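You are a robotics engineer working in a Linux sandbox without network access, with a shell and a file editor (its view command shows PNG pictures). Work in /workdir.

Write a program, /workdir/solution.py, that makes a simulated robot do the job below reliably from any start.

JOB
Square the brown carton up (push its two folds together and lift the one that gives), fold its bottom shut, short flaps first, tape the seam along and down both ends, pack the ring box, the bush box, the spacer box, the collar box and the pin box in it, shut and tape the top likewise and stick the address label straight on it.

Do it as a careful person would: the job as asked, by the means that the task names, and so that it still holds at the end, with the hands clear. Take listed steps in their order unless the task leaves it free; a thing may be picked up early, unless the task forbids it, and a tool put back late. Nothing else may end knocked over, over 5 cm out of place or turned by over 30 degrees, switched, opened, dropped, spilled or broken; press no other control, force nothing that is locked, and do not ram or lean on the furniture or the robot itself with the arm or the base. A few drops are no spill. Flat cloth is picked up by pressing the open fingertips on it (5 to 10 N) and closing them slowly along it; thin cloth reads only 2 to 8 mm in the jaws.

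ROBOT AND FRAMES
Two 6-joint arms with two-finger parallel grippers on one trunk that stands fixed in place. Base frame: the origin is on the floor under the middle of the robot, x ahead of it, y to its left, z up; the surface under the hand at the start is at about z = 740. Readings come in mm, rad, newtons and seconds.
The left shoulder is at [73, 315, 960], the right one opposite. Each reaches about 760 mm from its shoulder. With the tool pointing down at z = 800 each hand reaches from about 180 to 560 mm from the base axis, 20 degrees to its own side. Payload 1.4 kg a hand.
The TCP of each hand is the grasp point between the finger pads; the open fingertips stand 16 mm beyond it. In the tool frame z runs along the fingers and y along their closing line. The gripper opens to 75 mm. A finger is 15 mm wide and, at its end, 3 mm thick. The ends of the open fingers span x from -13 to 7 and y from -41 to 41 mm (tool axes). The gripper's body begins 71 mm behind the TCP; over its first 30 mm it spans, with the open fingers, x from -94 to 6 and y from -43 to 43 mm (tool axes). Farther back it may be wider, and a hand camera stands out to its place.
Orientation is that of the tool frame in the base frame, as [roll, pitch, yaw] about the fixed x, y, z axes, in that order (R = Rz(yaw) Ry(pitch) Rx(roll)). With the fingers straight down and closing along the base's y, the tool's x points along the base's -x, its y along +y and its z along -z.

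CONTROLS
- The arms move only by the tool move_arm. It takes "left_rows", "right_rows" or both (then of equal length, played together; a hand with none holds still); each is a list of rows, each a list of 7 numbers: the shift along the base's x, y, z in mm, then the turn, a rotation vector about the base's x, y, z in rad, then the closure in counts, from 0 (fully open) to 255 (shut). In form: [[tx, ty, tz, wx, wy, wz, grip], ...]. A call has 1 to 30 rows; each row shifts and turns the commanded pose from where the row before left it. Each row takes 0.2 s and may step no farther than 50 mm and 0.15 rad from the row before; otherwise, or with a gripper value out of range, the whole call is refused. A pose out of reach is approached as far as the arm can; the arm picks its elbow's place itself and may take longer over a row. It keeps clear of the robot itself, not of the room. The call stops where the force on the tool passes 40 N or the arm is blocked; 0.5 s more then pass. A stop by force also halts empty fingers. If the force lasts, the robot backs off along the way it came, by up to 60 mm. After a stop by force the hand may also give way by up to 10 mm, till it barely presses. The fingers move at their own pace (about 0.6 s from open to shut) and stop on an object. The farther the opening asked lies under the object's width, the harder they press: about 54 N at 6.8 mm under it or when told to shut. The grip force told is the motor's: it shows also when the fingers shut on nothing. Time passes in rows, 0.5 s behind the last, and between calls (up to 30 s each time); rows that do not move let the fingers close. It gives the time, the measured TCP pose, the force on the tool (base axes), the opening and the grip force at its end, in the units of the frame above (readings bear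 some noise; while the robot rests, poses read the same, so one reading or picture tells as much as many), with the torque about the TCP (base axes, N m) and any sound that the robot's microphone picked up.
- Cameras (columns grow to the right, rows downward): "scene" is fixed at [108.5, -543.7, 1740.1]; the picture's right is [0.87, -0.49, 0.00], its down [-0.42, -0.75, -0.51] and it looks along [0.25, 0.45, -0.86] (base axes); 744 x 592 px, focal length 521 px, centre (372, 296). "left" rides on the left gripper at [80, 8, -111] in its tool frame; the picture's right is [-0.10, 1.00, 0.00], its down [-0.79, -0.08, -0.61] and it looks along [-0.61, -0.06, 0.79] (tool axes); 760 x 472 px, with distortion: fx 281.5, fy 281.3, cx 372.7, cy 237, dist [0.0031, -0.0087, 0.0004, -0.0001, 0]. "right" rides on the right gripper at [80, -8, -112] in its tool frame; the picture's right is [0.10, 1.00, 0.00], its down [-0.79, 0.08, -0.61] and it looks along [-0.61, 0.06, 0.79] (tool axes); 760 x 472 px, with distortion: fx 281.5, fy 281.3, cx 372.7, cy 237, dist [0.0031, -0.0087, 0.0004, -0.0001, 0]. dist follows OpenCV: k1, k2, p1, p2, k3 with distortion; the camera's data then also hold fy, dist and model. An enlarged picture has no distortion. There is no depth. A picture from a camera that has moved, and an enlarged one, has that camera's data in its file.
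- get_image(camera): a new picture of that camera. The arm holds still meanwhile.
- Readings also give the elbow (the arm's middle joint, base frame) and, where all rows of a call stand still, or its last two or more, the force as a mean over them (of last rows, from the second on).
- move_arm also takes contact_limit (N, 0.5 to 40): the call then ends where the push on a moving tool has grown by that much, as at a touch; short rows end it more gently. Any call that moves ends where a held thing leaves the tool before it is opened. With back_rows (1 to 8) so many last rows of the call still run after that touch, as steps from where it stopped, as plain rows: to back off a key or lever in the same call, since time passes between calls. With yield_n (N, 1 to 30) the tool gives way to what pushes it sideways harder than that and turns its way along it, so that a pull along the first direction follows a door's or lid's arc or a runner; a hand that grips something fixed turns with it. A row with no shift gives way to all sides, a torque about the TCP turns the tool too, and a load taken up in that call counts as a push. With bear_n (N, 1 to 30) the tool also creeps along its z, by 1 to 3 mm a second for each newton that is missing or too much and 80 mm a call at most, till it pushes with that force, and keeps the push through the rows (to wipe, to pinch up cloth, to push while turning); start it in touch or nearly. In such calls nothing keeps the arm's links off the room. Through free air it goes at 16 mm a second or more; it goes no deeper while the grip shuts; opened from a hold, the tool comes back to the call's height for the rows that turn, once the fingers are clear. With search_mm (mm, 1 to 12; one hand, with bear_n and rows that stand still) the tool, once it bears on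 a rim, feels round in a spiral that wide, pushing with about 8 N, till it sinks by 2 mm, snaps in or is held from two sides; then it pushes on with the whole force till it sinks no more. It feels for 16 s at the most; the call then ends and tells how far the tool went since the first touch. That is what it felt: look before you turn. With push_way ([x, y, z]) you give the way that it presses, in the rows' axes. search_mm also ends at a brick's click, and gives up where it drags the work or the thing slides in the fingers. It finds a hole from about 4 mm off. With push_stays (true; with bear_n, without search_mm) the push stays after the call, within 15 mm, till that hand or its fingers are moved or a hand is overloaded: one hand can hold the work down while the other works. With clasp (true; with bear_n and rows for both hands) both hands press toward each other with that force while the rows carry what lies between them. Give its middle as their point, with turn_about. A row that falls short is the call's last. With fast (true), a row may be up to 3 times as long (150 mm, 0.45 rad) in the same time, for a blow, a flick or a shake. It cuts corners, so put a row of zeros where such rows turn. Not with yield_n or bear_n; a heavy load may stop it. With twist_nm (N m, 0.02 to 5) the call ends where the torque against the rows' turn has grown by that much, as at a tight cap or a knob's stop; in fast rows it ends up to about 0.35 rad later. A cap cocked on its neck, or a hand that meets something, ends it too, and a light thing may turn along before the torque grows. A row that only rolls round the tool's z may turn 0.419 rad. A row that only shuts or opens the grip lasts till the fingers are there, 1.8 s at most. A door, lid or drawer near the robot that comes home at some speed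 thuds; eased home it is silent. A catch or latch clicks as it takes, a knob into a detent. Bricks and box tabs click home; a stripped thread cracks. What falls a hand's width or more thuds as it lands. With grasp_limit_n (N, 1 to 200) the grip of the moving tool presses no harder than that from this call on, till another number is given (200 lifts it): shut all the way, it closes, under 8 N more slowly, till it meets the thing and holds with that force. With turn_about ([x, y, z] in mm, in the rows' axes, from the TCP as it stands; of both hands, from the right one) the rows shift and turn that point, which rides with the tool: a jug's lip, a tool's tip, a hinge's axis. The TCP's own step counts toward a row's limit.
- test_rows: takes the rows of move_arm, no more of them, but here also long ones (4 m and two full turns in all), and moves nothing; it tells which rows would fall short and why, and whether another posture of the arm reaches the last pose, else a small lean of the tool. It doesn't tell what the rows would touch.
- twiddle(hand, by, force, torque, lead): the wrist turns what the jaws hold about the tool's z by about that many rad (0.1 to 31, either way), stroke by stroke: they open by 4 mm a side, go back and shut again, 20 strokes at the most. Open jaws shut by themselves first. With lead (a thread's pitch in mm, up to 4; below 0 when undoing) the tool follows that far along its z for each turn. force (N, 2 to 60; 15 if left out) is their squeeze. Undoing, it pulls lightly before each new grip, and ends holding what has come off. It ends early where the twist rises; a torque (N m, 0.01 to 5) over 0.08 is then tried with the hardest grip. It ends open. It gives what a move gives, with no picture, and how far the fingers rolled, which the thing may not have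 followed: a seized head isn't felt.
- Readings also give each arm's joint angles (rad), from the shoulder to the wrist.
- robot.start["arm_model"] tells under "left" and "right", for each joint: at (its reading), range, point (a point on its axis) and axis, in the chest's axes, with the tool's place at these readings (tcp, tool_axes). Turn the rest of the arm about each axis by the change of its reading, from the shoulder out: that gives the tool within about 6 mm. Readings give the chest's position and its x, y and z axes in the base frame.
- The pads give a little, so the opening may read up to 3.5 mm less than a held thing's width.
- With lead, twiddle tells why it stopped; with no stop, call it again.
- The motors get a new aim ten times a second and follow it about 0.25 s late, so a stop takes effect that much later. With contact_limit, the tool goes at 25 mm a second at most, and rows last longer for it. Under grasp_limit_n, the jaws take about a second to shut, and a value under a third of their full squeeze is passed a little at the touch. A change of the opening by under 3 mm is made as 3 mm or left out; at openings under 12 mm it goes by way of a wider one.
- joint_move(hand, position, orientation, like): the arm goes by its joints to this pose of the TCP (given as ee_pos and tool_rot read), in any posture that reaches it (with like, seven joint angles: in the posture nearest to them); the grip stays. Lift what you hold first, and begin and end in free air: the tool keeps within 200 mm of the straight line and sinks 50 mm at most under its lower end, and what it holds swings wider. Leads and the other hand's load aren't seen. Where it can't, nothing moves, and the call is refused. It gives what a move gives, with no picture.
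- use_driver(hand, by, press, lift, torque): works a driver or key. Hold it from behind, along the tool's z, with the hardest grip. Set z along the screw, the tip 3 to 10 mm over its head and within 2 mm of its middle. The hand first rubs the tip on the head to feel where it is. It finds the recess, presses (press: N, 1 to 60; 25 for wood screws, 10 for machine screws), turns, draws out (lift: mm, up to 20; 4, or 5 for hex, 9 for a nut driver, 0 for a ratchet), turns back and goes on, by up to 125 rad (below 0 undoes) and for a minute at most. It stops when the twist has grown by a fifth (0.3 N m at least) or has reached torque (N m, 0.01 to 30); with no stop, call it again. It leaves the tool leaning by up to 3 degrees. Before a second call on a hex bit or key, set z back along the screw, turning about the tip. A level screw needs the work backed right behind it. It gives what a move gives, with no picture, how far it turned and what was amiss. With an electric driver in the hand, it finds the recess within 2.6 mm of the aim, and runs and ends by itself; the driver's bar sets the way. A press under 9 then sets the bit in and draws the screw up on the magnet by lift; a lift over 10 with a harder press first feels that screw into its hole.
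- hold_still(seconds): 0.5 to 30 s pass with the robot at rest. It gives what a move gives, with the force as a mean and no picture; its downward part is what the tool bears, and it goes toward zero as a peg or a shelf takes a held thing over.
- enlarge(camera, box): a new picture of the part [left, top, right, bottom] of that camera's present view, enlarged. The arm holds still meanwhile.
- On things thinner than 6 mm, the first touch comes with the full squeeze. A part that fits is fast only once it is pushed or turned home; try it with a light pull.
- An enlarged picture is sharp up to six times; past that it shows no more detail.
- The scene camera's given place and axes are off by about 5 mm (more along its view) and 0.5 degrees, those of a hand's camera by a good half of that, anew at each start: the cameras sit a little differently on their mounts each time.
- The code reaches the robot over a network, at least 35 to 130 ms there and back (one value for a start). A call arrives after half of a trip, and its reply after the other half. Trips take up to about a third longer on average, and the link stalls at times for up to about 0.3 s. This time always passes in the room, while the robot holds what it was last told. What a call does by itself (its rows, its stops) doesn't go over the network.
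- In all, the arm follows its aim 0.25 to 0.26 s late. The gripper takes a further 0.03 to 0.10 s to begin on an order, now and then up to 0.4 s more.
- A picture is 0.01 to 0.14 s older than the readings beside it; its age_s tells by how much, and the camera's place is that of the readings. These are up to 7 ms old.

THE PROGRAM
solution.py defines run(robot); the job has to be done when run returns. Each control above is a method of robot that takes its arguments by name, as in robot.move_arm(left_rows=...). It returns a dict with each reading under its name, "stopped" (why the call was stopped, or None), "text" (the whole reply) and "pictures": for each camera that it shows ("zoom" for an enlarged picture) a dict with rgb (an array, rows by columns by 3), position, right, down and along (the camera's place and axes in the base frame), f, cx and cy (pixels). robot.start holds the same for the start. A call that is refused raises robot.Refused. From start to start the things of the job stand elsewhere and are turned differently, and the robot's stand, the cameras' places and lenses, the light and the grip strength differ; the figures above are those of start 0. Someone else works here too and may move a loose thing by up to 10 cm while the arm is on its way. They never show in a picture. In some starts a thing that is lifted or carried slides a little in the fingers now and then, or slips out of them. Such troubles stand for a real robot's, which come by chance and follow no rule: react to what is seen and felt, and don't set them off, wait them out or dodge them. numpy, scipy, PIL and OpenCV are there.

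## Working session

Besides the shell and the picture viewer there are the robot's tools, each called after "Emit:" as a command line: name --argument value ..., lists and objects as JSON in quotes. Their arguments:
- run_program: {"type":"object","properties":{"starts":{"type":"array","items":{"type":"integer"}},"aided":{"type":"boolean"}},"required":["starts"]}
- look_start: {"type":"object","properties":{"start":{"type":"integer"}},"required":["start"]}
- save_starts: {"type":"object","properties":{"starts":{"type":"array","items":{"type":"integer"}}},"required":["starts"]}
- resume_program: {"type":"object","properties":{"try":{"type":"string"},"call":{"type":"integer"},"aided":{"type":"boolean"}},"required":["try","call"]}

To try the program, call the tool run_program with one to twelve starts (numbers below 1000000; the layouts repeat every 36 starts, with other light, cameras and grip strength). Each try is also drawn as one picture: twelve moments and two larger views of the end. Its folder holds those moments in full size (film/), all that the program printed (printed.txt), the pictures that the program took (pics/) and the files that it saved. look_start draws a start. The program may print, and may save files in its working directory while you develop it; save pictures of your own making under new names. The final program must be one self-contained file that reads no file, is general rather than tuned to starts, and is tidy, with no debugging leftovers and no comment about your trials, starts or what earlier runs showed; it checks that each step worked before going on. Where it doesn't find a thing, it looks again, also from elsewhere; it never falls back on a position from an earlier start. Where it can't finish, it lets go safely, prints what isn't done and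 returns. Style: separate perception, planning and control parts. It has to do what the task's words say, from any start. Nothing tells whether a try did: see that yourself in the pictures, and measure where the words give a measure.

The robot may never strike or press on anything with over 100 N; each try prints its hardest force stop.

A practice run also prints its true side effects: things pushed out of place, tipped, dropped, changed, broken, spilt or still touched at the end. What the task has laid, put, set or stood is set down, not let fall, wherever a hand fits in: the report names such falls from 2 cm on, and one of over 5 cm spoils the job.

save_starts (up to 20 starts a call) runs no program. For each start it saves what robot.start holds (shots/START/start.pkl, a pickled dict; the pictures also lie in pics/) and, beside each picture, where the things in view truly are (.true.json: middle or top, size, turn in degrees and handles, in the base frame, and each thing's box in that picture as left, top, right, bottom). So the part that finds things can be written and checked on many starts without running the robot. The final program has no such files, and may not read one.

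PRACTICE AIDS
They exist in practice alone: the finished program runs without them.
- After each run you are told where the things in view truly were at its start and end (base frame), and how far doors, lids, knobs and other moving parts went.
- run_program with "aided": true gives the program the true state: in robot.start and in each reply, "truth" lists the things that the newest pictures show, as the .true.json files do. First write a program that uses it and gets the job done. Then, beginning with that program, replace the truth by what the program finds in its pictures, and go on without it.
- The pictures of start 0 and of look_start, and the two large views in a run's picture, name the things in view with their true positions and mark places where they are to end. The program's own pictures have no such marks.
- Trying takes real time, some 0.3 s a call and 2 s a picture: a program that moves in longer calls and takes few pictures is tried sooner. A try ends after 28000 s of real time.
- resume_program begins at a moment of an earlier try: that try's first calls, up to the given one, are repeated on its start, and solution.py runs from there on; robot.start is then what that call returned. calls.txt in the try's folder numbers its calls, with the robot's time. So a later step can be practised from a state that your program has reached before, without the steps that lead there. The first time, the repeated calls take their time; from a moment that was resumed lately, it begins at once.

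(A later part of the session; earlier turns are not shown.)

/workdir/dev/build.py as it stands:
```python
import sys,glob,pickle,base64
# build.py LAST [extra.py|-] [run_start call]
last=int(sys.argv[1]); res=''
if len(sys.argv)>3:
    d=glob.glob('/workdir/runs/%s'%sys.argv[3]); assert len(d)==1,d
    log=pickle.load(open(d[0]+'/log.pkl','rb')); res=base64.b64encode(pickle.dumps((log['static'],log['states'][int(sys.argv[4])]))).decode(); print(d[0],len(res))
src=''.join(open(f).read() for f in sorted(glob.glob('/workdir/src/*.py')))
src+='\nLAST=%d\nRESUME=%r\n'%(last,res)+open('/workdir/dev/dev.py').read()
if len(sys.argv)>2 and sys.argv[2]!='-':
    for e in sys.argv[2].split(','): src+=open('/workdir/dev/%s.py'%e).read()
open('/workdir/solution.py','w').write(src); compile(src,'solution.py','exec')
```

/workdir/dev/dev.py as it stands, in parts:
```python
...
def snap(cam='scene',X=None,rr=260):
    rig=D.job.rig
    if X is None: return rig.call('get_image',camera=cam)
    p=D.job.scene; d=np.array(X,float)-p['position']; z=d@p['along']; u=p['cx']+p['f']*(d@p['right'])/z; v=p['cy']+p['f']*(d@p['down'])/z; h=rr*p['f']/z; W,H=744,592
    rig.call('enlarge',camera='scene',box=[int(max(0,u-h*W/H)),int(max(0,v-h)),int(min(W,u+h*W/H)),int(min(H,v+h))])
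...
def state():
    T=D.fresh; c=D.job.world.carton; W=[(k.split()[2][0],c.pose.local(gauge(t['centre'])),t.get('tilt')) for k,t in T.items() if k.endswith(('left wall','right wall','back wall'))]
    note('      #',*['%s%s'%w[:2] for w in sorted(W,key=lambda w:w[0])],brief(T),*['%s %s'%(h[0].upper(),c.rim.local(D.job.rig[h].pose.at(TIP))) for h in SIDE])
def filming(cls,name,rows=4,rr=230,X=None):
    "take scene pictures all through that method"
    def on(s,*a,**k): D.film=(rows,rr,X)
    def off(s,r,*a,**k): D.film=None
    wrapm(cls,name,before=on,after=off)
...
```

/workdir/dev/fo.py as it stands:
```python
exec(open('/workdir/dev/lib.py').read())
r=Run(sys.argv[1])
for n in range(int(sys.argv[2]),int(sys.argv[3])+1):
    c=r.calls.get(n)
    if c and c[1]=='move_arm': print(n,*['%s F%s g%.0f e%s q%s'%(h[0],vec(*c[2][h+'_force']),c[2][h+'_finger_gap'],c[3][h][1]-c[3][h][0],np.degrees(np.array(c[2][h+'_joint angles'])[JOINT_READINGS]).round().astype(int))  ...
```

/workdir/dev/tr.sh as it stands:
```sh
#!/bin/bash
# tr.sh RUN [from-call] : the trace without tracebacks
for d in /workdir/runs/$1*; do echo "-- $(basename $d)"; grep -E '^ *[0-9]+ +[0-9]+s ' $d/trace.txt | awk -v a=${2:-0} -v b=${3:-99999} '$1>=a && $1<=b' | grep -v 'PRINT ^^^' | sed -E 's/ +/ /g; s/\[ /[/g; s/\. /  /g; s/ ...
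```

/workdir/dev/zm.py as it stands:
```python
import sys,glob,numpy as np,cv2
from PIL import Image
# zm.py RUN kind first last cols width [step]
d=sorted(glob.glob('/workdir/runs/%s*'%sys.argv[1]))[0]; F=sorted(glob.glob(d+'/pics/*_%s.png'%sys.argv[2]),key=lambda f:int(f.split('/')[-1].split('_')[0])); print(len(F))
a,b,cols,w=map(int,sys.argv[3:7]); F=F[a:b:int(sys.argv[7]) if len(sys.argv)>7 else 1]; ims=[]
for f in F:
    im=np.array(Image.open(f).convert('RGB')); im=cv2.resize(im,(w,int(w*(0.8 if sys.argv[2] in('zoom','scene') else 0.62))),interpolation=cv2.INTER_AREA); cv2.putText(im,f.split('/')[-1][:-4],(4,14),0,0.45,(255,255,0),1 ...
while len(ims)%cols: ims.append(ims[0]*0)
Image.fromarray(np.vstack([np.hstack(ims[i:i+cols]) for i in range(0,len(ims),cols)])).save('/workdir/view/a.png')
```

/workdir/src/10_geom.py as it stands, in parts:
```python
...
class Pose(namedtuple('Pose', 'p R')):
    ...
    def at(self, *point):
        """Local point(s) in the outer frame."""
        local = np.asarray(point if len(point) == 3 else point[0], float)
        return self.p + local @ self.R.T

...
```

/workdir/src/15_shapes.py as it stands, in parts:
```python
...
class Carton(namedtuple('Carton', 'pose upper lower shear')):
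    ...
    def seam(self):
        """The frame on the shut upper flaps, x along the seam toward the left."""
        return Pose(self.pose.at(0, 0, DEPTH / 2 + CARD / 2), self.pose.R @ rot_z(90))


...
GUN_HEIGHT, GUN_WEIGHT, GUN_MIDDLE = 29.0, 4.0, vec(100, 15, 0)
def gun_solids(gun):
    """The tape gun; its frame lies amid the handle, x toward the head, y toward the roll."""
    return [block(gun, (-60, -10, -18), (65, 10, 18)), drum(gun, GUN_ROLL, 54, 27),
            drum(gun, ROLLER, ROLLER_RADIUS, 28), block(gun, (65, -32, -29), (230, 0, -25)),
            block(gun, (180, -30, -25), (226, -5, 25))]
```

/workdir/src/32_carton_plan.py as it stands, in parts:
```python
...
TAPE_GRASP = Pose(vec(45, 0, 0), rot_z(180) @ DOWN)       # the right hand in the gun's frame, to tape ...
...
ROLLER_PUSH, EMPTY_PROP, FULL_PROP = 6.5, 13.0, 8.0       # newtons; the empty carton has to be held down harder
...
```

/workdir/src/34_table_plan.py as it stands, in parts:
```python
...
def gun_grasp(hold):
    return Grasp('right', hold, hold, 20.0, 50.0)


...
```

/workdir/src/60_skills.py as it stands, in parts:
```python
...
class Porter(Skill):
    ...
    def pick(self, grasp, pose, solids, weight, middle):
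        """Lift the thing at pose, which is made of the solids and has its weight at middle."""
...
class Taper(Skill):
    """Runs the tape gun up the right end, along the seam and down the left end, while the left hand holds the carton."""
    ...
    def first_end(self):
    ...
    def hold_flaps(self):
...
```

```bash
cd /workdir && dev/tr.sh 082_start1 | cut -c1-230
```

```text
-- 082_start1
 377 0s == 5 turn the carton over
 377 0s > carry 
 391 734s carton [406.9 -2.3 -1 ] z 793 up -1.00 shear 0.6 l=90 r=90 n=90 f=90 fit 0.92 moved [-3.1 -2.3 -0.8] err [2.1 0.8 1.4] | rb=91 bt=1 ft=0 lt=1 rt=0 bw=91 lw=89 rw=89 0.2s
 391 734s > spread ['left', 'right']
 403 756s carton [412.1 -2.8 -0.8] z 795 up 1.00 shear 0.5 l=-64 r=-65 n=4 f=1 fit 0.95 moved [5.2 -0.5 0.2] err [0.3 2.4 2.9] | lb=90 rb=90 bt=1 ft=0 lt=-64 rt=-66 bw=91 lw=89 rw=89 0.8s
 403 756s == 6 pack the ring box
 409 774s ring box [368.2 525.8 760 ] 91 err [2.6 -2 0 ] 0.4 tilt 0
 409 774s > pick left lean 0 gap 75 [368.2 525.8 760 ]/91 2.5 [368.2 525.8 760 ]
 416 784s gap 53.6
 416 784s > pack left lean 0 gap 75 
 431 808s carton [413.3 -4 -1 ] z 793 up 1.00 shear 1.0 l=-60 r=-63 n=-1 f=0 fit 0.91 moved [1.2 -1.2 -0.2] err [1.5 1.2 0.9] | rb=90 bt=1 ft=0 lt=-64 rt=-66 bw=91 lw=89 rw=89 0.8s
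 431 808s == 7 pack the bush box
 436 818s bush box [363.4 420.6 757 ] 72 err [2.8 -1.2 0 ] 0.1 tilt 0
 436 818s > pick left lean 0 gap 70 [363.4 420.6 757 ]/72 2.5 [363.4 420.6 757 ]
 443 828s gap 47.7
 443 828s > pack left lean 0 gap 70 
 461 857s carton [413.3 -4 -0.9] z 793 up 1.00 shear 0.7 l=-63 r=-65 n=-1 f=0 fit 0.92 moved [0.1 -0.1 0 ] err [1.5 1.1 1.4] | lb=90 bt=1 ft=0 lt=-64 rt=-66 bw=91 lw=89 rw=89 0.8s
 461 857s == 8 pack the spacer box
 466 868s spacer box [531.1 294.8 755 ] 159 err [-2.4 1.6 0 ] -0.0 tilt 0
 466 868s > pick left lean 25 gap 68 [531.1 294.8 755 ]/159 2.5 [531.1 294.8 755 ]
 474 878s gap 45.5
 474 878s > pack left lean 25 gap 68 
 491 904s carton [414.9 -4.4 -0.6] z 793 up 1.00 shear 0.8 l=-64 r=-62 n=0 f=-1 fit 0.88 moved [1.6 -0.4 0.3] err [1.1 1.2 1.2] | rb=90 bt=1 ft=-1 lt=-64 rt=-66 bw=91 lw=89 rw=89 0.8s
 491 904s == 9 pack the collar box
 496 914s collar box [457.5 401.3 756 ] 93 err [2 -2.7 0 ] -1.2 tilt 0
 496 914s > pick left lean 12 gap 72 [457.5 401.3 756 ]/93 2.5 [457.5 401.3 756 ]
 504 925s gap 49.6
 504 925s > pack left lean 12 gap 72 
 520 952s carton [415.1 -4 -0.5] z 793 up 1.00 shear 0.8 l=-64 r=-62 n=-1 f=-1 fit 0.88 moved [0.1 0.5 0.1] err [1.3 1.7 1.3] | rb=90 bt=1 ft=-1 lt=-64 rt=-66 bw=91 lw=89 rw=89 0.8s
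 520 952s == 10 pack the pin box
 525 964s pin box [514.6 -494.6 754 ] 126 err [3.2 0 0 ] 0.1 tilt 0
 525 964s > pick right lean 25 gap 54 [514.6 -494.6 754 ]/126 2.5 [514.6 -494.6 754 ]
 530 971s gap 39.6
 530 971s > put right lean 25 gap 54 [494 -426 754.]/90
 542 990s pin box [495.6 -422.8 754 ] 89 err [1.6 3.6 0 ] -0.1 tilt 0
 542 990s > pick right lean 12 gap 62 [495.6 -422.8 754 ]/89 2.5 [495.6 -422.8 754 ]
 547 996s gap 39.6
 547 996s > pack right lean 12 gap 62 
 562 1018s carton [415 -4.3 -0.4] z 794 up 1.00 shear 0.8 l=-64 r=-66 n=-2 f=-1 fit 0.89 moved [-0.1 -0.3 0.2] err [1.2 1.4 1.5] | bb=90 rb=90 bt=1 ft=-1 lt=-64 rt=-66 bw=91 lw=89 rw=89 0.8s
 562 1018s == 11 fold the top shut
 562 1018s > shut_over_goods
 570 1041s > shut_long right
 575 1052s > shut_long left
 584 1067s carton [431.6 -4.1 7.5] z 794 up 1.00 shear 1.6 l=98 r=100 n=50 f=29 fit 0.93 moved [16.6 0.2 7.9] err [-0.2 0.7 1.7] | bb=90 lb=90 rb=90 bt=51 ft=28 lt=87 rt=91 bw=91 lw=89 rw=89 0.8s
 589 1077s > shut_long left
 597 1089s carton [432.3 -5.3 7.5] z 794 up 1.00 shear 1.1 l=91 r=94 n=61 f=44 fit 0.93 moved [0.7 -1.2 -0.1] err [0.5 -0.4 1.7] | bb=90 fb=90 bt=51 ft=46 lt=88 rt=91 bw=91 lw=89 rw=89 1.1s
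 597 1089s == 12 tape the top
 597 1089s > carry 
 612 1118s carton [453.1 -88.6 31.9] z 793 up 1.00 shear 1.1 l=91 r=94 n=60 f=45 fit 0.92 moved [-6.9 -3.6 -4.1] err [0.5 3.4 1.4] | bb=90 lb=90 bt=51 ft=46 lt=88 rt=91 bw=91 lw=89 rw=89 0.2s
 617 1128s red tape gun [410.9 -424.5 769 ] -90 err [4.7 3.3 0 ] -0.2 tilt 0
 617 1128s > pick right lean 0 gap 50 [410.9 -424.5 769 ]/-90 4.0 [426.4 -524.5 769 ]
 625 1144s gap 21.8
 625 1144s > first_end
 627 1147s !! stopped stopped in row 5 (right hand): the held thing left the tool; the commanded pose is now the measured one ('left', array([-0.6, -0.8, -0.4]), array([-22.8, 31 , 170 ])) ('right', a
 627 1147s PRINT tape the top: stopped in row 5 (right hand): the held thing left the tool; the commanded pose is now the measured one
 627 1147s > recover
 628 1148s PRINT line 2146, in recover
```

View /workdir/runs/082_start1/film.png

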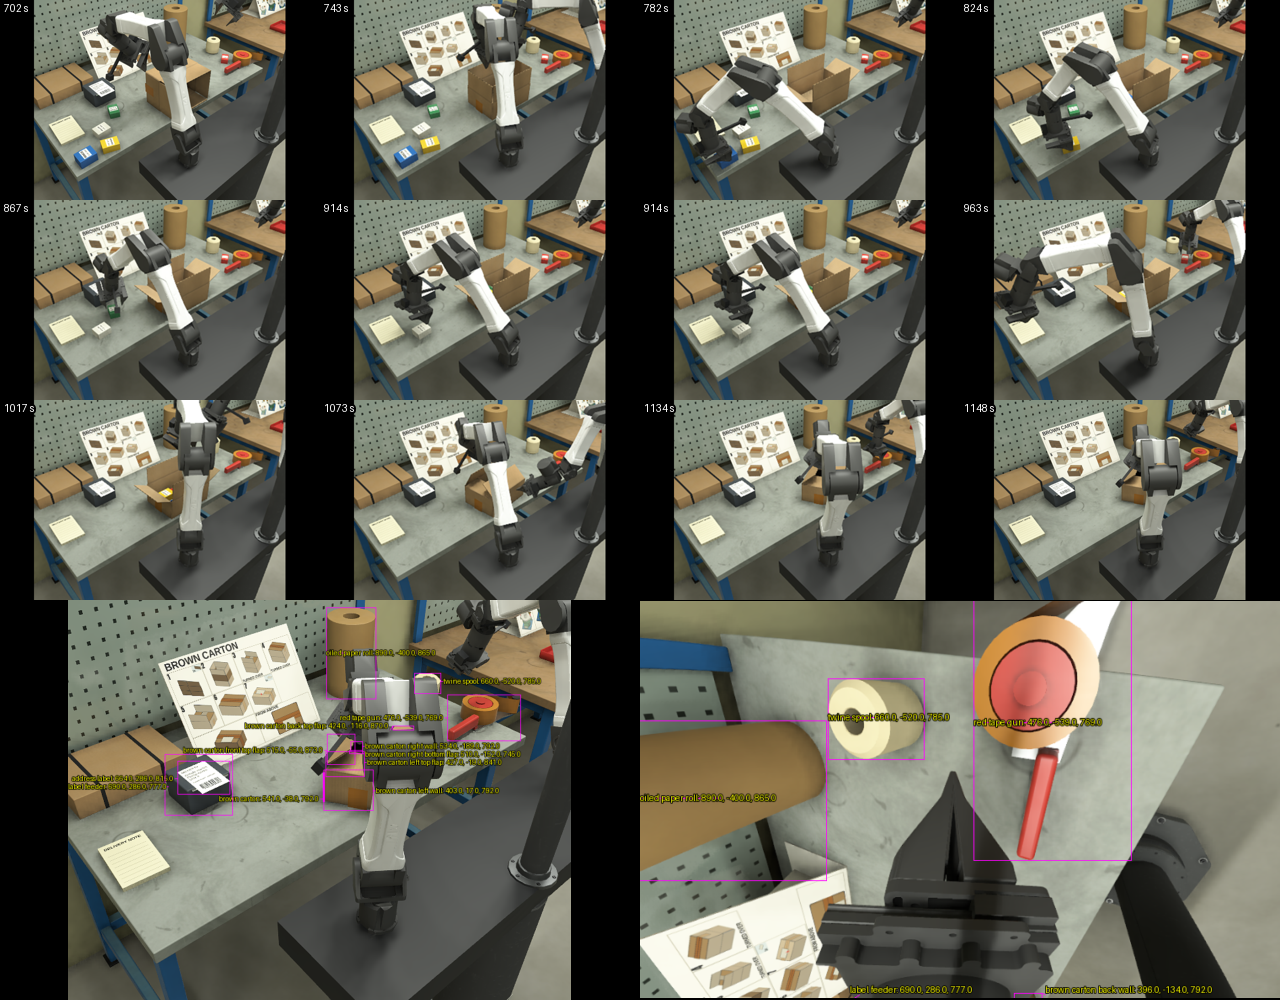

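```bash
cd /workdir && python3 dev/build.py 14 - 082_start1 617
```

```text
/workdir/runs/082_start1 104992
```

Emit:
resume_program --try "082_start1" --call 617 --aided true

```text
start 1: the program ran to its end; ended at 1444 s after 149 calls; force stops 0; side effects: none; picture: runs/083_start1/film.png
truly, at the start (base frame, mm): brown carton middle [441.0, 65.0, 742.0], turned -90.0 degrees; ring box middle [463.0, 315.0, 760.0], turned 2.0 degrees; brown carton inside top [397.0, 65.0, 828.0], turned -90.0 degrees; bush box middle [372.0, 427.0, 757.0], turned 162.0 degrees; spacer box middle [546.0, 300.0, 755.0], turned 70.0 degrees; collar box middle [467.0, 410.0, 756.0], turned 5.0 degrees; pin box middle [531.0, -488.0, 754.0], turned 36.0 degrees; address label middle [664.0, 286.0, 815.0], turned -88.0 degrees; brown carton back bottom flap middle [347.0, -105.0, 752.0], turned to 0.0 degrees (shut 90.0, open 0.0); brown carton front bottom flap middle [347.0, 65.0, 742.0], turned to 0.0 degrees (shut 90.0, open 0.0); brown carton right bottom flap middle [350.0, -140.0, 745.0], turned to -0.0 degrees (shut 90.0, open 0.0); brown carton left bottom flap middle [352.0, 100.0, 749.0], turned to 0.0 degrees (shut 90.0, open 0.0); brown carton back wall middle [440.0, -105.0, 752.0], turned to 178.0 degrees (shut 90.0, open 0.0); brown carton left wall middle [441.0, 100.0, 749.0], turned to 2.0 degrees (shut 90.0, open 0.0); brown carton back top flap middle [534.0, -106.0, 752.0], turned to 0.0 degrees (shut 90.0, open 0.0); brown carton front top flap middle [535.0, 64.0, 742.0], turned to 0.0 degrees (shut 90.0, open 0.0)
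truly, at the end (base frame, mm): brown carton middle [553.0, 35.0, 792.0], turned -29.0 degrees; spacer box middle [530.0, -8.0, 758.0], turned 61.0 degrees; collar box middle [494.0, -68.0, 759.0], turned -120.0 degrees; pin box middle [507.0, -42.0, 795.0], turned 61.0 degrees; address label middle [664.0, 286.0, 815.0], turned -88.0 degrees; brown carton back top flap middle [472.0, -106.0, 885.0], turned to 14.9 degrees (shut 90.0, open 0.0); brown carton left top flap middle [441.0, -2.0, 845.0], turned to 82.5 degrees (shut 90.0, open 0.0); brown carton front top flap middle [555.0, 39.0, 886.0], turned to -5.5 degrees (shut 90.0, open 0.0); brown carton back wall middle [467.0, -116.0, 792.0], turned to 89.5 degrees (shut 90.0, open 0.0); brown carton left wall middle [403.0, 19.0, 792.0], turned to 90.5 degrees (shut 90.0, open 0.0); brown carton right top flap middle [579.0, -79.0, 839.0], turned to 90.5 degrees (shut 90.0, open 0.0)
truly, parts that move: brown carton back bottom flap turns from 90 (shut) to 0 (open) degrees: 0 at the start, 0 to 90.4 on the way, 90 at the end; brown carton front bottom flap turns from 90 (shut) to 0 (open) degrees: 0 at the start, 0 to 90.3 on the way, 90 at the end; brown carton right bottom flap turns from 90 (shut) to 0 (open) degrees: -0 at the start, -0 to 89.7 on the way, 89.7 at the end; brown carton left bottom flap turns from 90 (shut) to 0 (open) degrees: 0 at the start, 0 to 91.7 on the way, 89.7 at the end; brown carton back wall turns from 90 (shut) to 0 (open) degrees: 178 at the start, 89.5 to 178 on the way, 89.5 at the end; brown carton left wall turns from 90 (shut) to 0 (open) degrees: 2 at the start, 2 to 90.5 on the way, 90.5 at the end; brown carton back top flap turns from 90 (shut) to 0 (open) degrees: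 0 at the start, 0 to 33.6 on the way, 14.9 at the end; brown carton front top flap turns from 90 (shut) to 0 (open) degrees: 0 at the start, -5.5 to 90.3 on the way, -5.5 at the end
tape the top: the tape is not whole
tape the top: the tape is not whole
tape the top: the right hand cannot clasp the carton
tape the top: the right hand cannot clasp the carton
FAILED tape the top
```

```bash
cd /workdir && dev/tr.sh 083_start1 | cut -c1-230
```

```text
-- 083_start1
 617 0s == 12 tape the top
 622 1142s red tape gun [410.4 -424.6 769 ] -90 err [4.2 3.3 0 ] -0.2 tilt 0
 622 1142s > pick right lean 0 gap 50 [410.4 -424.6 769 ]/-90 4.0 [425.9 -524.5 769 ]
 629 1156s gap 21.8
 629 1156s > first_end
 636 1173s roll (-134.7, -72.0, -15.0) [2.5 0 ] [-136.5 0.1 -76.7]
 637 1174s ! heard: rip
 637 1174s roll (-134.7, -72.0, -15.0) [4.6 0 ] [-134.7 -0.1 -76.4]
 638 1175s roll (-134.7, -72.0, -15.0) [7.2 0 ] [-132.6 0.4 -77.2]
 639 1178s roll (-134.7, -8, -15.0) (np.float64(7.15), 0) [-129.9 1.6 -16.7]
 640 1180s roll (-137.7, -8, -15.0) [-138.2 0.9 -14.4]
 641 1181s > hold_flaps
 649 1194s > along_seam
 650 1196s roll (-98, 20, -15.0) [-101.5 -1.3 18.1]
 651 1197s roll (-100, 12, -12) [0 -2.3] [-100.1 -0.2 9.8]
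 652 1198s roll (-100, 12, -12) [0 -4.2] [-100.5 -0.3 9.3]
 653 1200s roll (-100, 12, -12) [0 -6.5] [-101.2 -0.4 9.5]
 654 1202s ! heard: snap
 654 1202s roll (-40, 12, -10) (0.5, -6.5) [-43.2 -1.1 8.7]
 658 1216s roll (113, 12, 30) (0.5, -6.5) [119.4 -0.8 6.2]
 658 1216s > second_end
 659 1221s roll (146, -14, 62.0) [144.4 -0.1 -18.5]
 664 1236s test every row is in reach
 665 1237s roll (138, -14, 62.0) [138.2 -1.3 -16 ]
 666 1239s roll (134.7, -14, 62.0) [-2.3 0 ] [133.7 0.6 -17 ]
 667 1240s roll (134.7, -14, 62.0) [-4.2 0 ] [134.2 0.6 -17.6]
 668 1241s roll (134.7, -14, 62.0) [-6.5 0 ] [134 0.5 -17.4]
 669 1243s ! heard: rip
 669 1243s roll (134.7, -56.0, 62.0) (-6.5, 0) [132.5 1.6 -55.7]
 670 1244s roll (140.7, -56.0, 62.0) [136.7 1.7 -56.8]
 674 1260s ! heard: snap
 674 1260s roll (200, 60, 45) [201.2 -1.8 56.2]
 674 1260s > put right lean 0 gap 50 [410 -420 769.]/-90
 686 1283s carton [455 -87.1 33.1] z 794 up 1.00 shear -0.2 l=86 r=95 n=16 f=50 fit 0.92 moved [2 1.5 1.2] err [0.5 2.4 1.8] | bb=90 bt=16 ft=52 lt=87 rt=91 bw=90 lw=90 rw=90 0.5s
 686 1283s PRINT tape the top: the tape is not whole
 686 1283s > recover
 690 1286s carton [455.3 -87.1 33.2] z 793 up 1.00 shear -0.7 l=86 r=95 n=19 f=50 fit 0.91 moved [0.3 -0 0 ] err [0.8 2.4 1.3] | bb=90 bt=16 ft=52 lt=87 rt=91 bw=90 lw=90 rw=90 0.5s
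 695 1297s red tape gun [409.5 -419.8 769 ] -90 err [3.3 4.1 0 ] 0.8 tilt 0
 695 1297s > pick right lean 0 gap 50 [409.5 -419.8 769 ]/-90 4.0 [425 -519.7 769 ]
 702 1311s gap 21.8
 702 1311s > first_end
 709 1328s roll (-134.7, -72.0, -15.0) [2.5 0 ] [-138 -0.1 -77.8]
 710 1329s ! heard: rip
 710 1329s roll (-134.7, -72.0, -15.0) [4.6 0 ] [-132.3 0 -78.3]
 711 1330s roll (-134.7, -72.0, -15.0) [7.2 0 ] [-134.9 -0.4 -76.9]
 712 1333s ! heard: rip
 712 1333s roll (-134.7, -8, -15.0) (np.float64(7.15), 0) [-133.8 0.9 -15.6]
 713 1335s roll (-137.7, -8, -15.0) [-136.1 2.6 -15.5]
 714 1336s > hold_flaps
 722 1350s > along_seam
 723 1352s roll (-98, 20, -15.0) [-98.8 -1.3 17.3]
 724 1354s roll (-100, 12, -12) [0 -2.3] [-99.9 -3.8 14.7]
 725 1355s roll (-100, 12, -12) [0 -4.2] [-100.2 -3.4 15.1]
 726 1356s roll (-100, 12, -12) [0 -6.5] [-100.1 -3 14 ]
 727 1359s ! heard: snap
 727 1359s roll (-40, 12, -10) (0.5, -6.5) [-45.6 -5.1 14.5]
 731 1373s roll (113, 12, 30) (0.5, -6.5) [115.7 -4.7 13.7]
 731 1373s > second_end
 732 1378s roll (146, -14, 62.0) [146.5 0.3 -20 ]
 736 1391s test every row is in reach
 737 1392s roll (138, -14, 62.0) [141 -1.9 -16.2]
 738 1394s roll (134.7, -14, 62.0) [-2.3 0 ] [141 -2.2 -16.1]
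 739 1395s roll (134.7, -14, 62.0) [-4.2 0 ] [133.6 0.4 -16.7]
 740 1396s roll (134.7, -14, 62.0) [-6.5 0 ] [133.6 1.4 -16.7]
 741 1398s ! heard: rip
 741 1398s roll (134.7, -56.0, 62.0) (-6.5, 0) [133.8 1.5 -56.4]
 742 1400s roll (140.7, -56.0, 62.0) [135.8 1.6 -56.9]
 746 1416s ! heard: snap
 746 1416s roll (200, 60, 45) [201.2 -1.2 55.9]
 746 1416s > put right lean 0 gap 50 [410 -420 769.]/-90
 758 1436s carton [494 -45.9 60.4] z 794 up 1.00 shear -1.6 l=82 r=89 n=14 f=-6 fit 0.91 moved [38.7 41.2 27.3] err [-0.4 1 1.6] | bb=90 rb=90 bt=15 ft=-6 lt=82 rt=90 bw=90 lw=90 rw=90 0.8s
 758 1436s PRINT tape the top: the tape is not whole
 758 1436s > recover
 762 1440s carton [492.5 -45.8 60.2] z 793 up 1.00 shear -1.7 l=82 r=88 n=15 f=-5 fit 0.90 moved [-1.5 0.1 -0.3] err [-2 1.1 1.3] | bb=90 bt=15 ft=-6 lt=82 rt=90 bw=90 lw=90 0.8s
 762 1440s > carry 
 762 1440s PRINT tape the top: the right hand cannot clasp the carton
 762 1440s > recover
 766 1444s carton [492.1 -46.1 60.2] z 793 up 1.00 shear -1.9 l=81 r=88 n=15 f=-5 fit 0.90 moved [-0.4 -0.3 -0 ] err [-2.4 0.8 1 ] | bb=90 bt=15 ft=-6 lt=82 rt=90 bw=90 lw=90 2.0s
 766 1444s > carry 
 766 1444s PRINT tape the top: the right hand cannot clasp the carton
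 766 1444s PRINT FAILED tape the top
```

View /workdir/runs/083_start1/film.png

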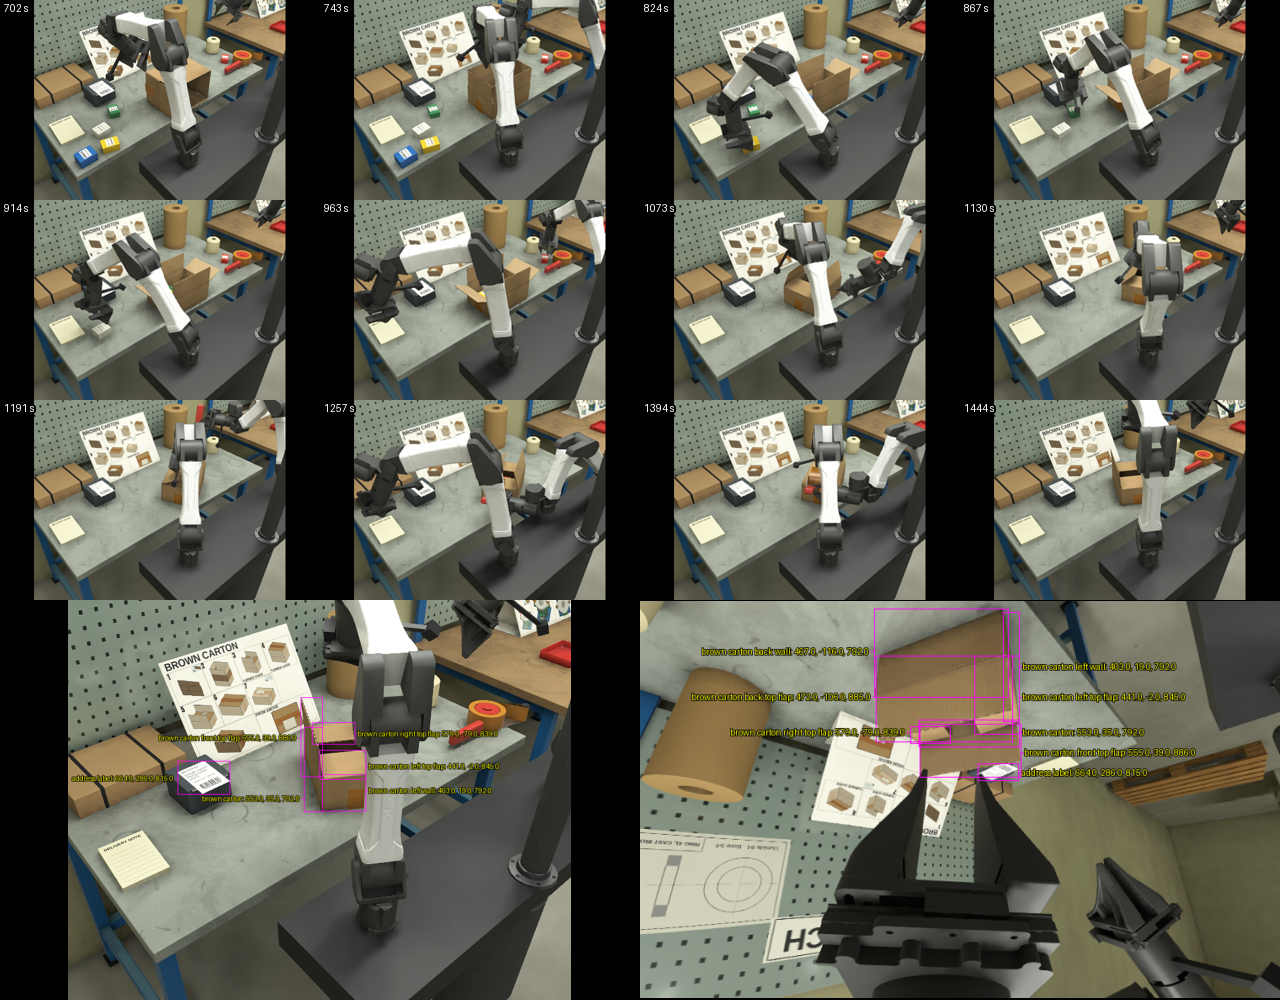

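```bash
cd /workdir && cat > dev/x4.py <<'EOF'
def extra(job):
    job.pick('gun',gun_grasp(TAPE_GRASP),job.world.gun,gun_solids(job.world.gun),GUN_WEIGHT,job.world.gun.at(GUN_MIDDLE))
    s=Taper(job.mover,FULL_PROP); s.first_end(); snap(X=s.seam.p,rr=200); state()
    filming(Taper,'hold_flaps',rows=5,rr=200)
    s.hold_flaps(); snap(X=s.seam.p,rr=200); state(); snap('left')
    raise RuntimeError('end')
EOF
python3 dev/build.py 14 m0,x4 083_start1 622
```

```text
/workdir/runs/083_start1 105008
```

Emit:
resume_program --try "083_start1" --call 622 --aided true

```text
start 1: the program ran to its end; ended at 1216 s after 53 calls; force stops 0; side effects: order carton front top is still touched; order gun is still touched; picture: runs/084_start1/film.png
truly, at the start (base frame, mm): brown carton middle [441.0, 65.0, 742.0], turned -90.0 degrees; ring box middle [463.0, 315.0, 760.0], turned 2.0 degrees; brown carton inside top [397.0, 65.0, 828.0], turned -90.0 degrees; bush box middle [372.0, 427.0, 757.0], turned 162.0 degrees; spacer box middle [546.0, 300.0, 755.0], turned 70.0 degrees; collar box middle [467.0, 410.0, 756.0], turned 5.0 degrees; pin box middle [531.0, -488.0, 754.0], turned 36.0 degrees; address label middle [664.0, 286.0, 815.0], turned -88.0 degrees; brown carton back bottom flap middle [347.0, -105.0, 752.0], turned to 0.0 degrees (shut 90.0, open 0.0); brown carton front bottom flap middle [347.0, 65.0, 742.0], turned to 0.0 degrees (shut 90.0, open 0.0); brown carton right bottom flap middle [350.0, -140.0, 745.0], turned to -0.0 degrees (shut 90.0, open 0.0); brown carton left bottom flap middle [352.0, 100.0, 749.0], turned to 0.0 degrees (shut 90.0, open 0.0); brown carton back wall middle [440.0, -105.0, 752.0], turned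 to 178.0 degrees (shut 90.0, open 0.0); brown carton left wall middle [441.0, 100.0, 749.0], turned to 2.0 degrees (shut 90.0, open 0.0); brown carton back top flap middle [534.0, -106.0, 752.0], turned to 0.0 degrees (shut 90.0, open 0.0); brown carton front top flap middle [535.0, 64.0, 742.0], turned to 0.0 degrees (shut 90.0, open 0.0)
truly, at the end (base frame, mm): brown carton middle [543.0, -36.0, 792.0], turned -56.0 degrees; address label middle [664.0, 286.0, 815.0], turned -88.0 degrees; brown carton left top flap middle [426.0, -18.0, 839.0], turned to 90.0 degrees (shut 90.0, open 0.0); brown carton front top flap middle [507.0, -60.0, 843.0], turned to 90.3 degrees (shut 90.0, open 0.0); red tape gun middle [581.0, -274.0, 953.0], turned 120.0 degrees; brown carton left wall middle [403.0, 18.0, 792.0], turned to 90.5 degrees (shut 90.0, open 0.0); brown carton back top flap middle [407.0, -125.0, 885.0], turned to 14.4 degrees (shut 90.0, open 0.0); brown carton back wall middle [398.0, -131.0, 792.0], turned to 89.5 degrees (shut 90.0, open 0.0); brown carton right top flap middle [515.0, -149.0, 839.0], turned to 90.6 degrees (shut 90.0, open 0.0); brown carton right wall middle [538.0, -185.0, 792.0], turned to 90.5 degrees (shut 90.0, open 0.0); twine spool middle [660.0, -520.0, 785.0], turned -90.0 degrees; oiled paper roll middle [890.0, -400.0, 865.0], turned -90.0 degrees; label feeder middle [690.0, 286.0, 777.0], turned -88.0 degrees; leaflet middle [872.0, 27.0, 873.0], turned -88.0 degrees
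truly, parts that move: brown carton back bottom flap turns from 90 (shut) to 0 (open) degrees: 0 at the start, 0 to 90 on the way, 90 at the end; brown carton front bottom flap turns from 90 (shut) to 0 (open) degrees: 0 at the start, 0 to 0 on the way, 0 at the end; brown carton right bottom flap turns from 90 (shut) to 0 (open) degrees: -0 at the start, -0 to 89.7 on the way, 89.7 at the end; brown carton left bottom flap turns from 90 (shut) to 0 (open) degrees: 0 at the start, 0 to 89.7 on the way, 89.7 at the end; brown carton back wall turns from 90 (shut) to 0 (open) degrees: 178 at the start, 89.5 to 178 on the way, 89.5 at the end; brown carton left wall turns from 90 (shut) to 0 (open) degrees: 2 at the start, 2 to 90.5 on the way, 90.5 at the end; brown carton back top flap turns from 90 (shut) to 0 (open) degrees: 0 at the start, 0 to 17.1 on the way, 14.4 at the end; brown carton front top flap turns from 90 (shut) to 0 (open) degrees: 0 at the start, 0 to 90.3 on the way, 90.3 at the end
Traceback (most recent call last):
  File "solution.py", line 3172, in run
    extra(job)
    ~~~~~^^^^^
  File "solution.py", line 3207, in extra
    raise RuntimeError('end')
RuntimeError: end
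```

```bash
cd /workdir && dev/tr.sh 084_start1 | cut -c1-230; python3 dev/zm.py 084 zoom 0 20 4 380; python3 dev/fo.py 084 622 650 left
```

```text
-- 084_start1
 622 0s > pick right lean 0 gap 50 [410.4 -424.6 769 ]/-90 4.0 [425.9 -524.5 769 ]
 629 1156s gap 21.8
 629 1156s > first_end
 636 1172s roll (-134.7, -72.0, -15.0) [2.5 0 ] [-136.8 1 -77.2]
 637 1174s roll (-134.7, -72.0, -15.0) [4.6 0 ] [-133.8 0.7 -77.2]
 638 1175s roll (-134.7, -72.0, -15.0) [7.2 0 ] [-134.3 0.3 -76.6]
 639 1178s roll (-134.7, -8, -15.0) (np.float64(7.15), 0) [-131.7 0.5 -17 ]
 640 1179s roll (-137.7, -8, -15.0) [-136.3 2.3 -14.7]
 641 1181s roll (-146.7, -72.0, -15.0) [-146.2 1.3 -74 ]
 642 1183s roll (-134.7, -72.0, -15.0) [3.2 0 ] [-135.7 0.9 -77.7]
 643 1184s roll (-134.7, -72.0, -15.0) [5.9 0 ] [-135.5 0.7 -77.7]
 644 1185s roll (-134.7, -72.0, -15.0) [9.1 0 ] [-134.8 0.3 -77.4]
 645 1188s roll (-134.7, -8, -15.0) (np.float64(9.1), 0) [-130.9 1.8 -16.6]
 646 1189s roll (-137.7, -8, -15.0) [-136.8 3.1 -14.9]
 647 1191s roll (-146.7, -72.0, -15.0) [-146.5 -0.4 -73.2]
 648 1193s ! heard: rip
 648 1193s roll (-134.7, -72.0, -15.0) [3.9 0 ] [-140.4 0.1 -77.2]
 649 1194s roll (-134.7, -72.0, -15.0) [7.2 0 ] [-132 0.5 -73.4]
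 650 1195s roll (-134.7, -72.0, -15.0) [11 0.] [-133.2 -0.9 -72.2]
 651 1198s roll (-134.7, -8, -15.0) (np.float64(11.049999999999999), 0) [-128 3.2 -17.7]
 652 1200s roll (-137.7, -8, -15.0) [-141.9 -1.2 -12 ]
 654 1201s # b[-85.9 -2.8 -1.5] l[-1.8 120.3 -2.9] r[3.3 -123.5 0 ] bb=90 rb=90 bt=17 ft=45 lt=86 rt=91 bw=90 lw=90 rw=90 L [2.9 152.4 -38.7] R [16.8 -214.3 168.8]
 654 1201s > hold_flaps
 657 1204s # b[-85.9 -2.8 -1.5] l[-1.8 120.3 -2.9] r[3.3 -123.5 0 ] rb=90 bt=17 ft=45 lt=86 rt=91 bw=90 lw=90 rw=90 L [-66.6 110.5 97.4] R [16.9 -214.7 169.2]
 659 1205s # b[-85.9 -2.8 -1.5] l[-1.8 120.3 -2.9] r[3.3 -123.5 0 ] rb=90 bt=17 ft=45 lt=86 rt=91 bw=90 lw=90 rw=90 L [1 36.6 108.1] R [16.9 -214.7 169.2]
 661 1207s # b[-85.9 -2.8 -1.5] l[-1.8 120.3 -2.9] r[3.3 -123.5 0 ] bb=90 rb=90 bt=17 ft=45 lt=86 rt=91 bw=90 lw=90 rw=90 L [1.2 30.6 77.7] R [16.9 -214.7 169.2]
 663 1208s # b[-85.9 -2.8 -1.5] l[-1.8 120.3 -2.9] r[3.3 -123.5 0 ] rb=90 bt=17 ft=45 lt=86 rt=91 bw=90 lw=90 rw=90 L [1.7 28.3 76.1] R [16.7 -215 168.8]
 665 1210s # b[-85.9 -2.8 -1.5] l[-1.8 120.3 -2.9] r[3.3 -123.5 0 ] rb=90 bt=17 ft=45 lt=86 rt=91 bw=90 lw=90 rw=90 L [-0.9 36.4 66.9] R [16.7 -214.9 169.8]
 667 1211s # b[-85.9 -2.8 -1.5] l[-1.8 120.3 -2.9] r[3.3 -123.5 0 ] lb=90 rb=90 bt=14 ft=70 lt=88 rt=91 bw=90 lw=90 rw=90 L [-0.5 40.2 27.1] R [16.7 -214.9 170.2]
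 669 1212s # b[-85.9 -2.8 -1.5] l[-1.8 120.3 -2.9] r[3.3 -123.5 0 ] rb=90 bt=14 ft=70 lt=88 rt=91 bw=90 lw=90 rw=90 L [0.1 38.7 25.6] R [16.7 -214.9 170.2]
 671 1214s # b[-85.9 -2.8 -1.5] l[-1.8 120.3 -2.9] r[3.3 -123.5 0 ] rb=90 bt=14 ft=90 lt=90 rt=91 bw=90 lw=90 rw=90 L [-2.5 40.4 6.1] R [16.7 -215.3 170.2]
 673 1216s # b[-85.9 -2.8 -1.5] l[-1.8 120.3 -2.9] r[3.3 -123.5 0 ] lb=90 rb=90 bt=14 ft=90 lt=90 rt=91 bw=90 lw=90 rw=90 L [6.1 38.6 6.1] R [16.4 -215 169.4]
 674 1216s # b[-85.9 -2.8 -1.5] l[-1.8 120.3 -2.9] r[3.3 -123.5 0 ] lb=90 rb=90 bt=14 ft=90 lt=90 rt=91 bw=90 lw=90 rw=90 L [6.1 38.6 6.1] R [16.4 -215 169.4]
 675 1216s PRINT Traceback (most recent call last):
11Traceback (most recent call last):
  File "/workdir/dev/fo.py", line 2, in <module>
    r=Run(sys.argv[1])
  File "<string>", line 12, in __init__
  File "<string>", line 14, in job
ValueError: min() iterable argument is empty
```

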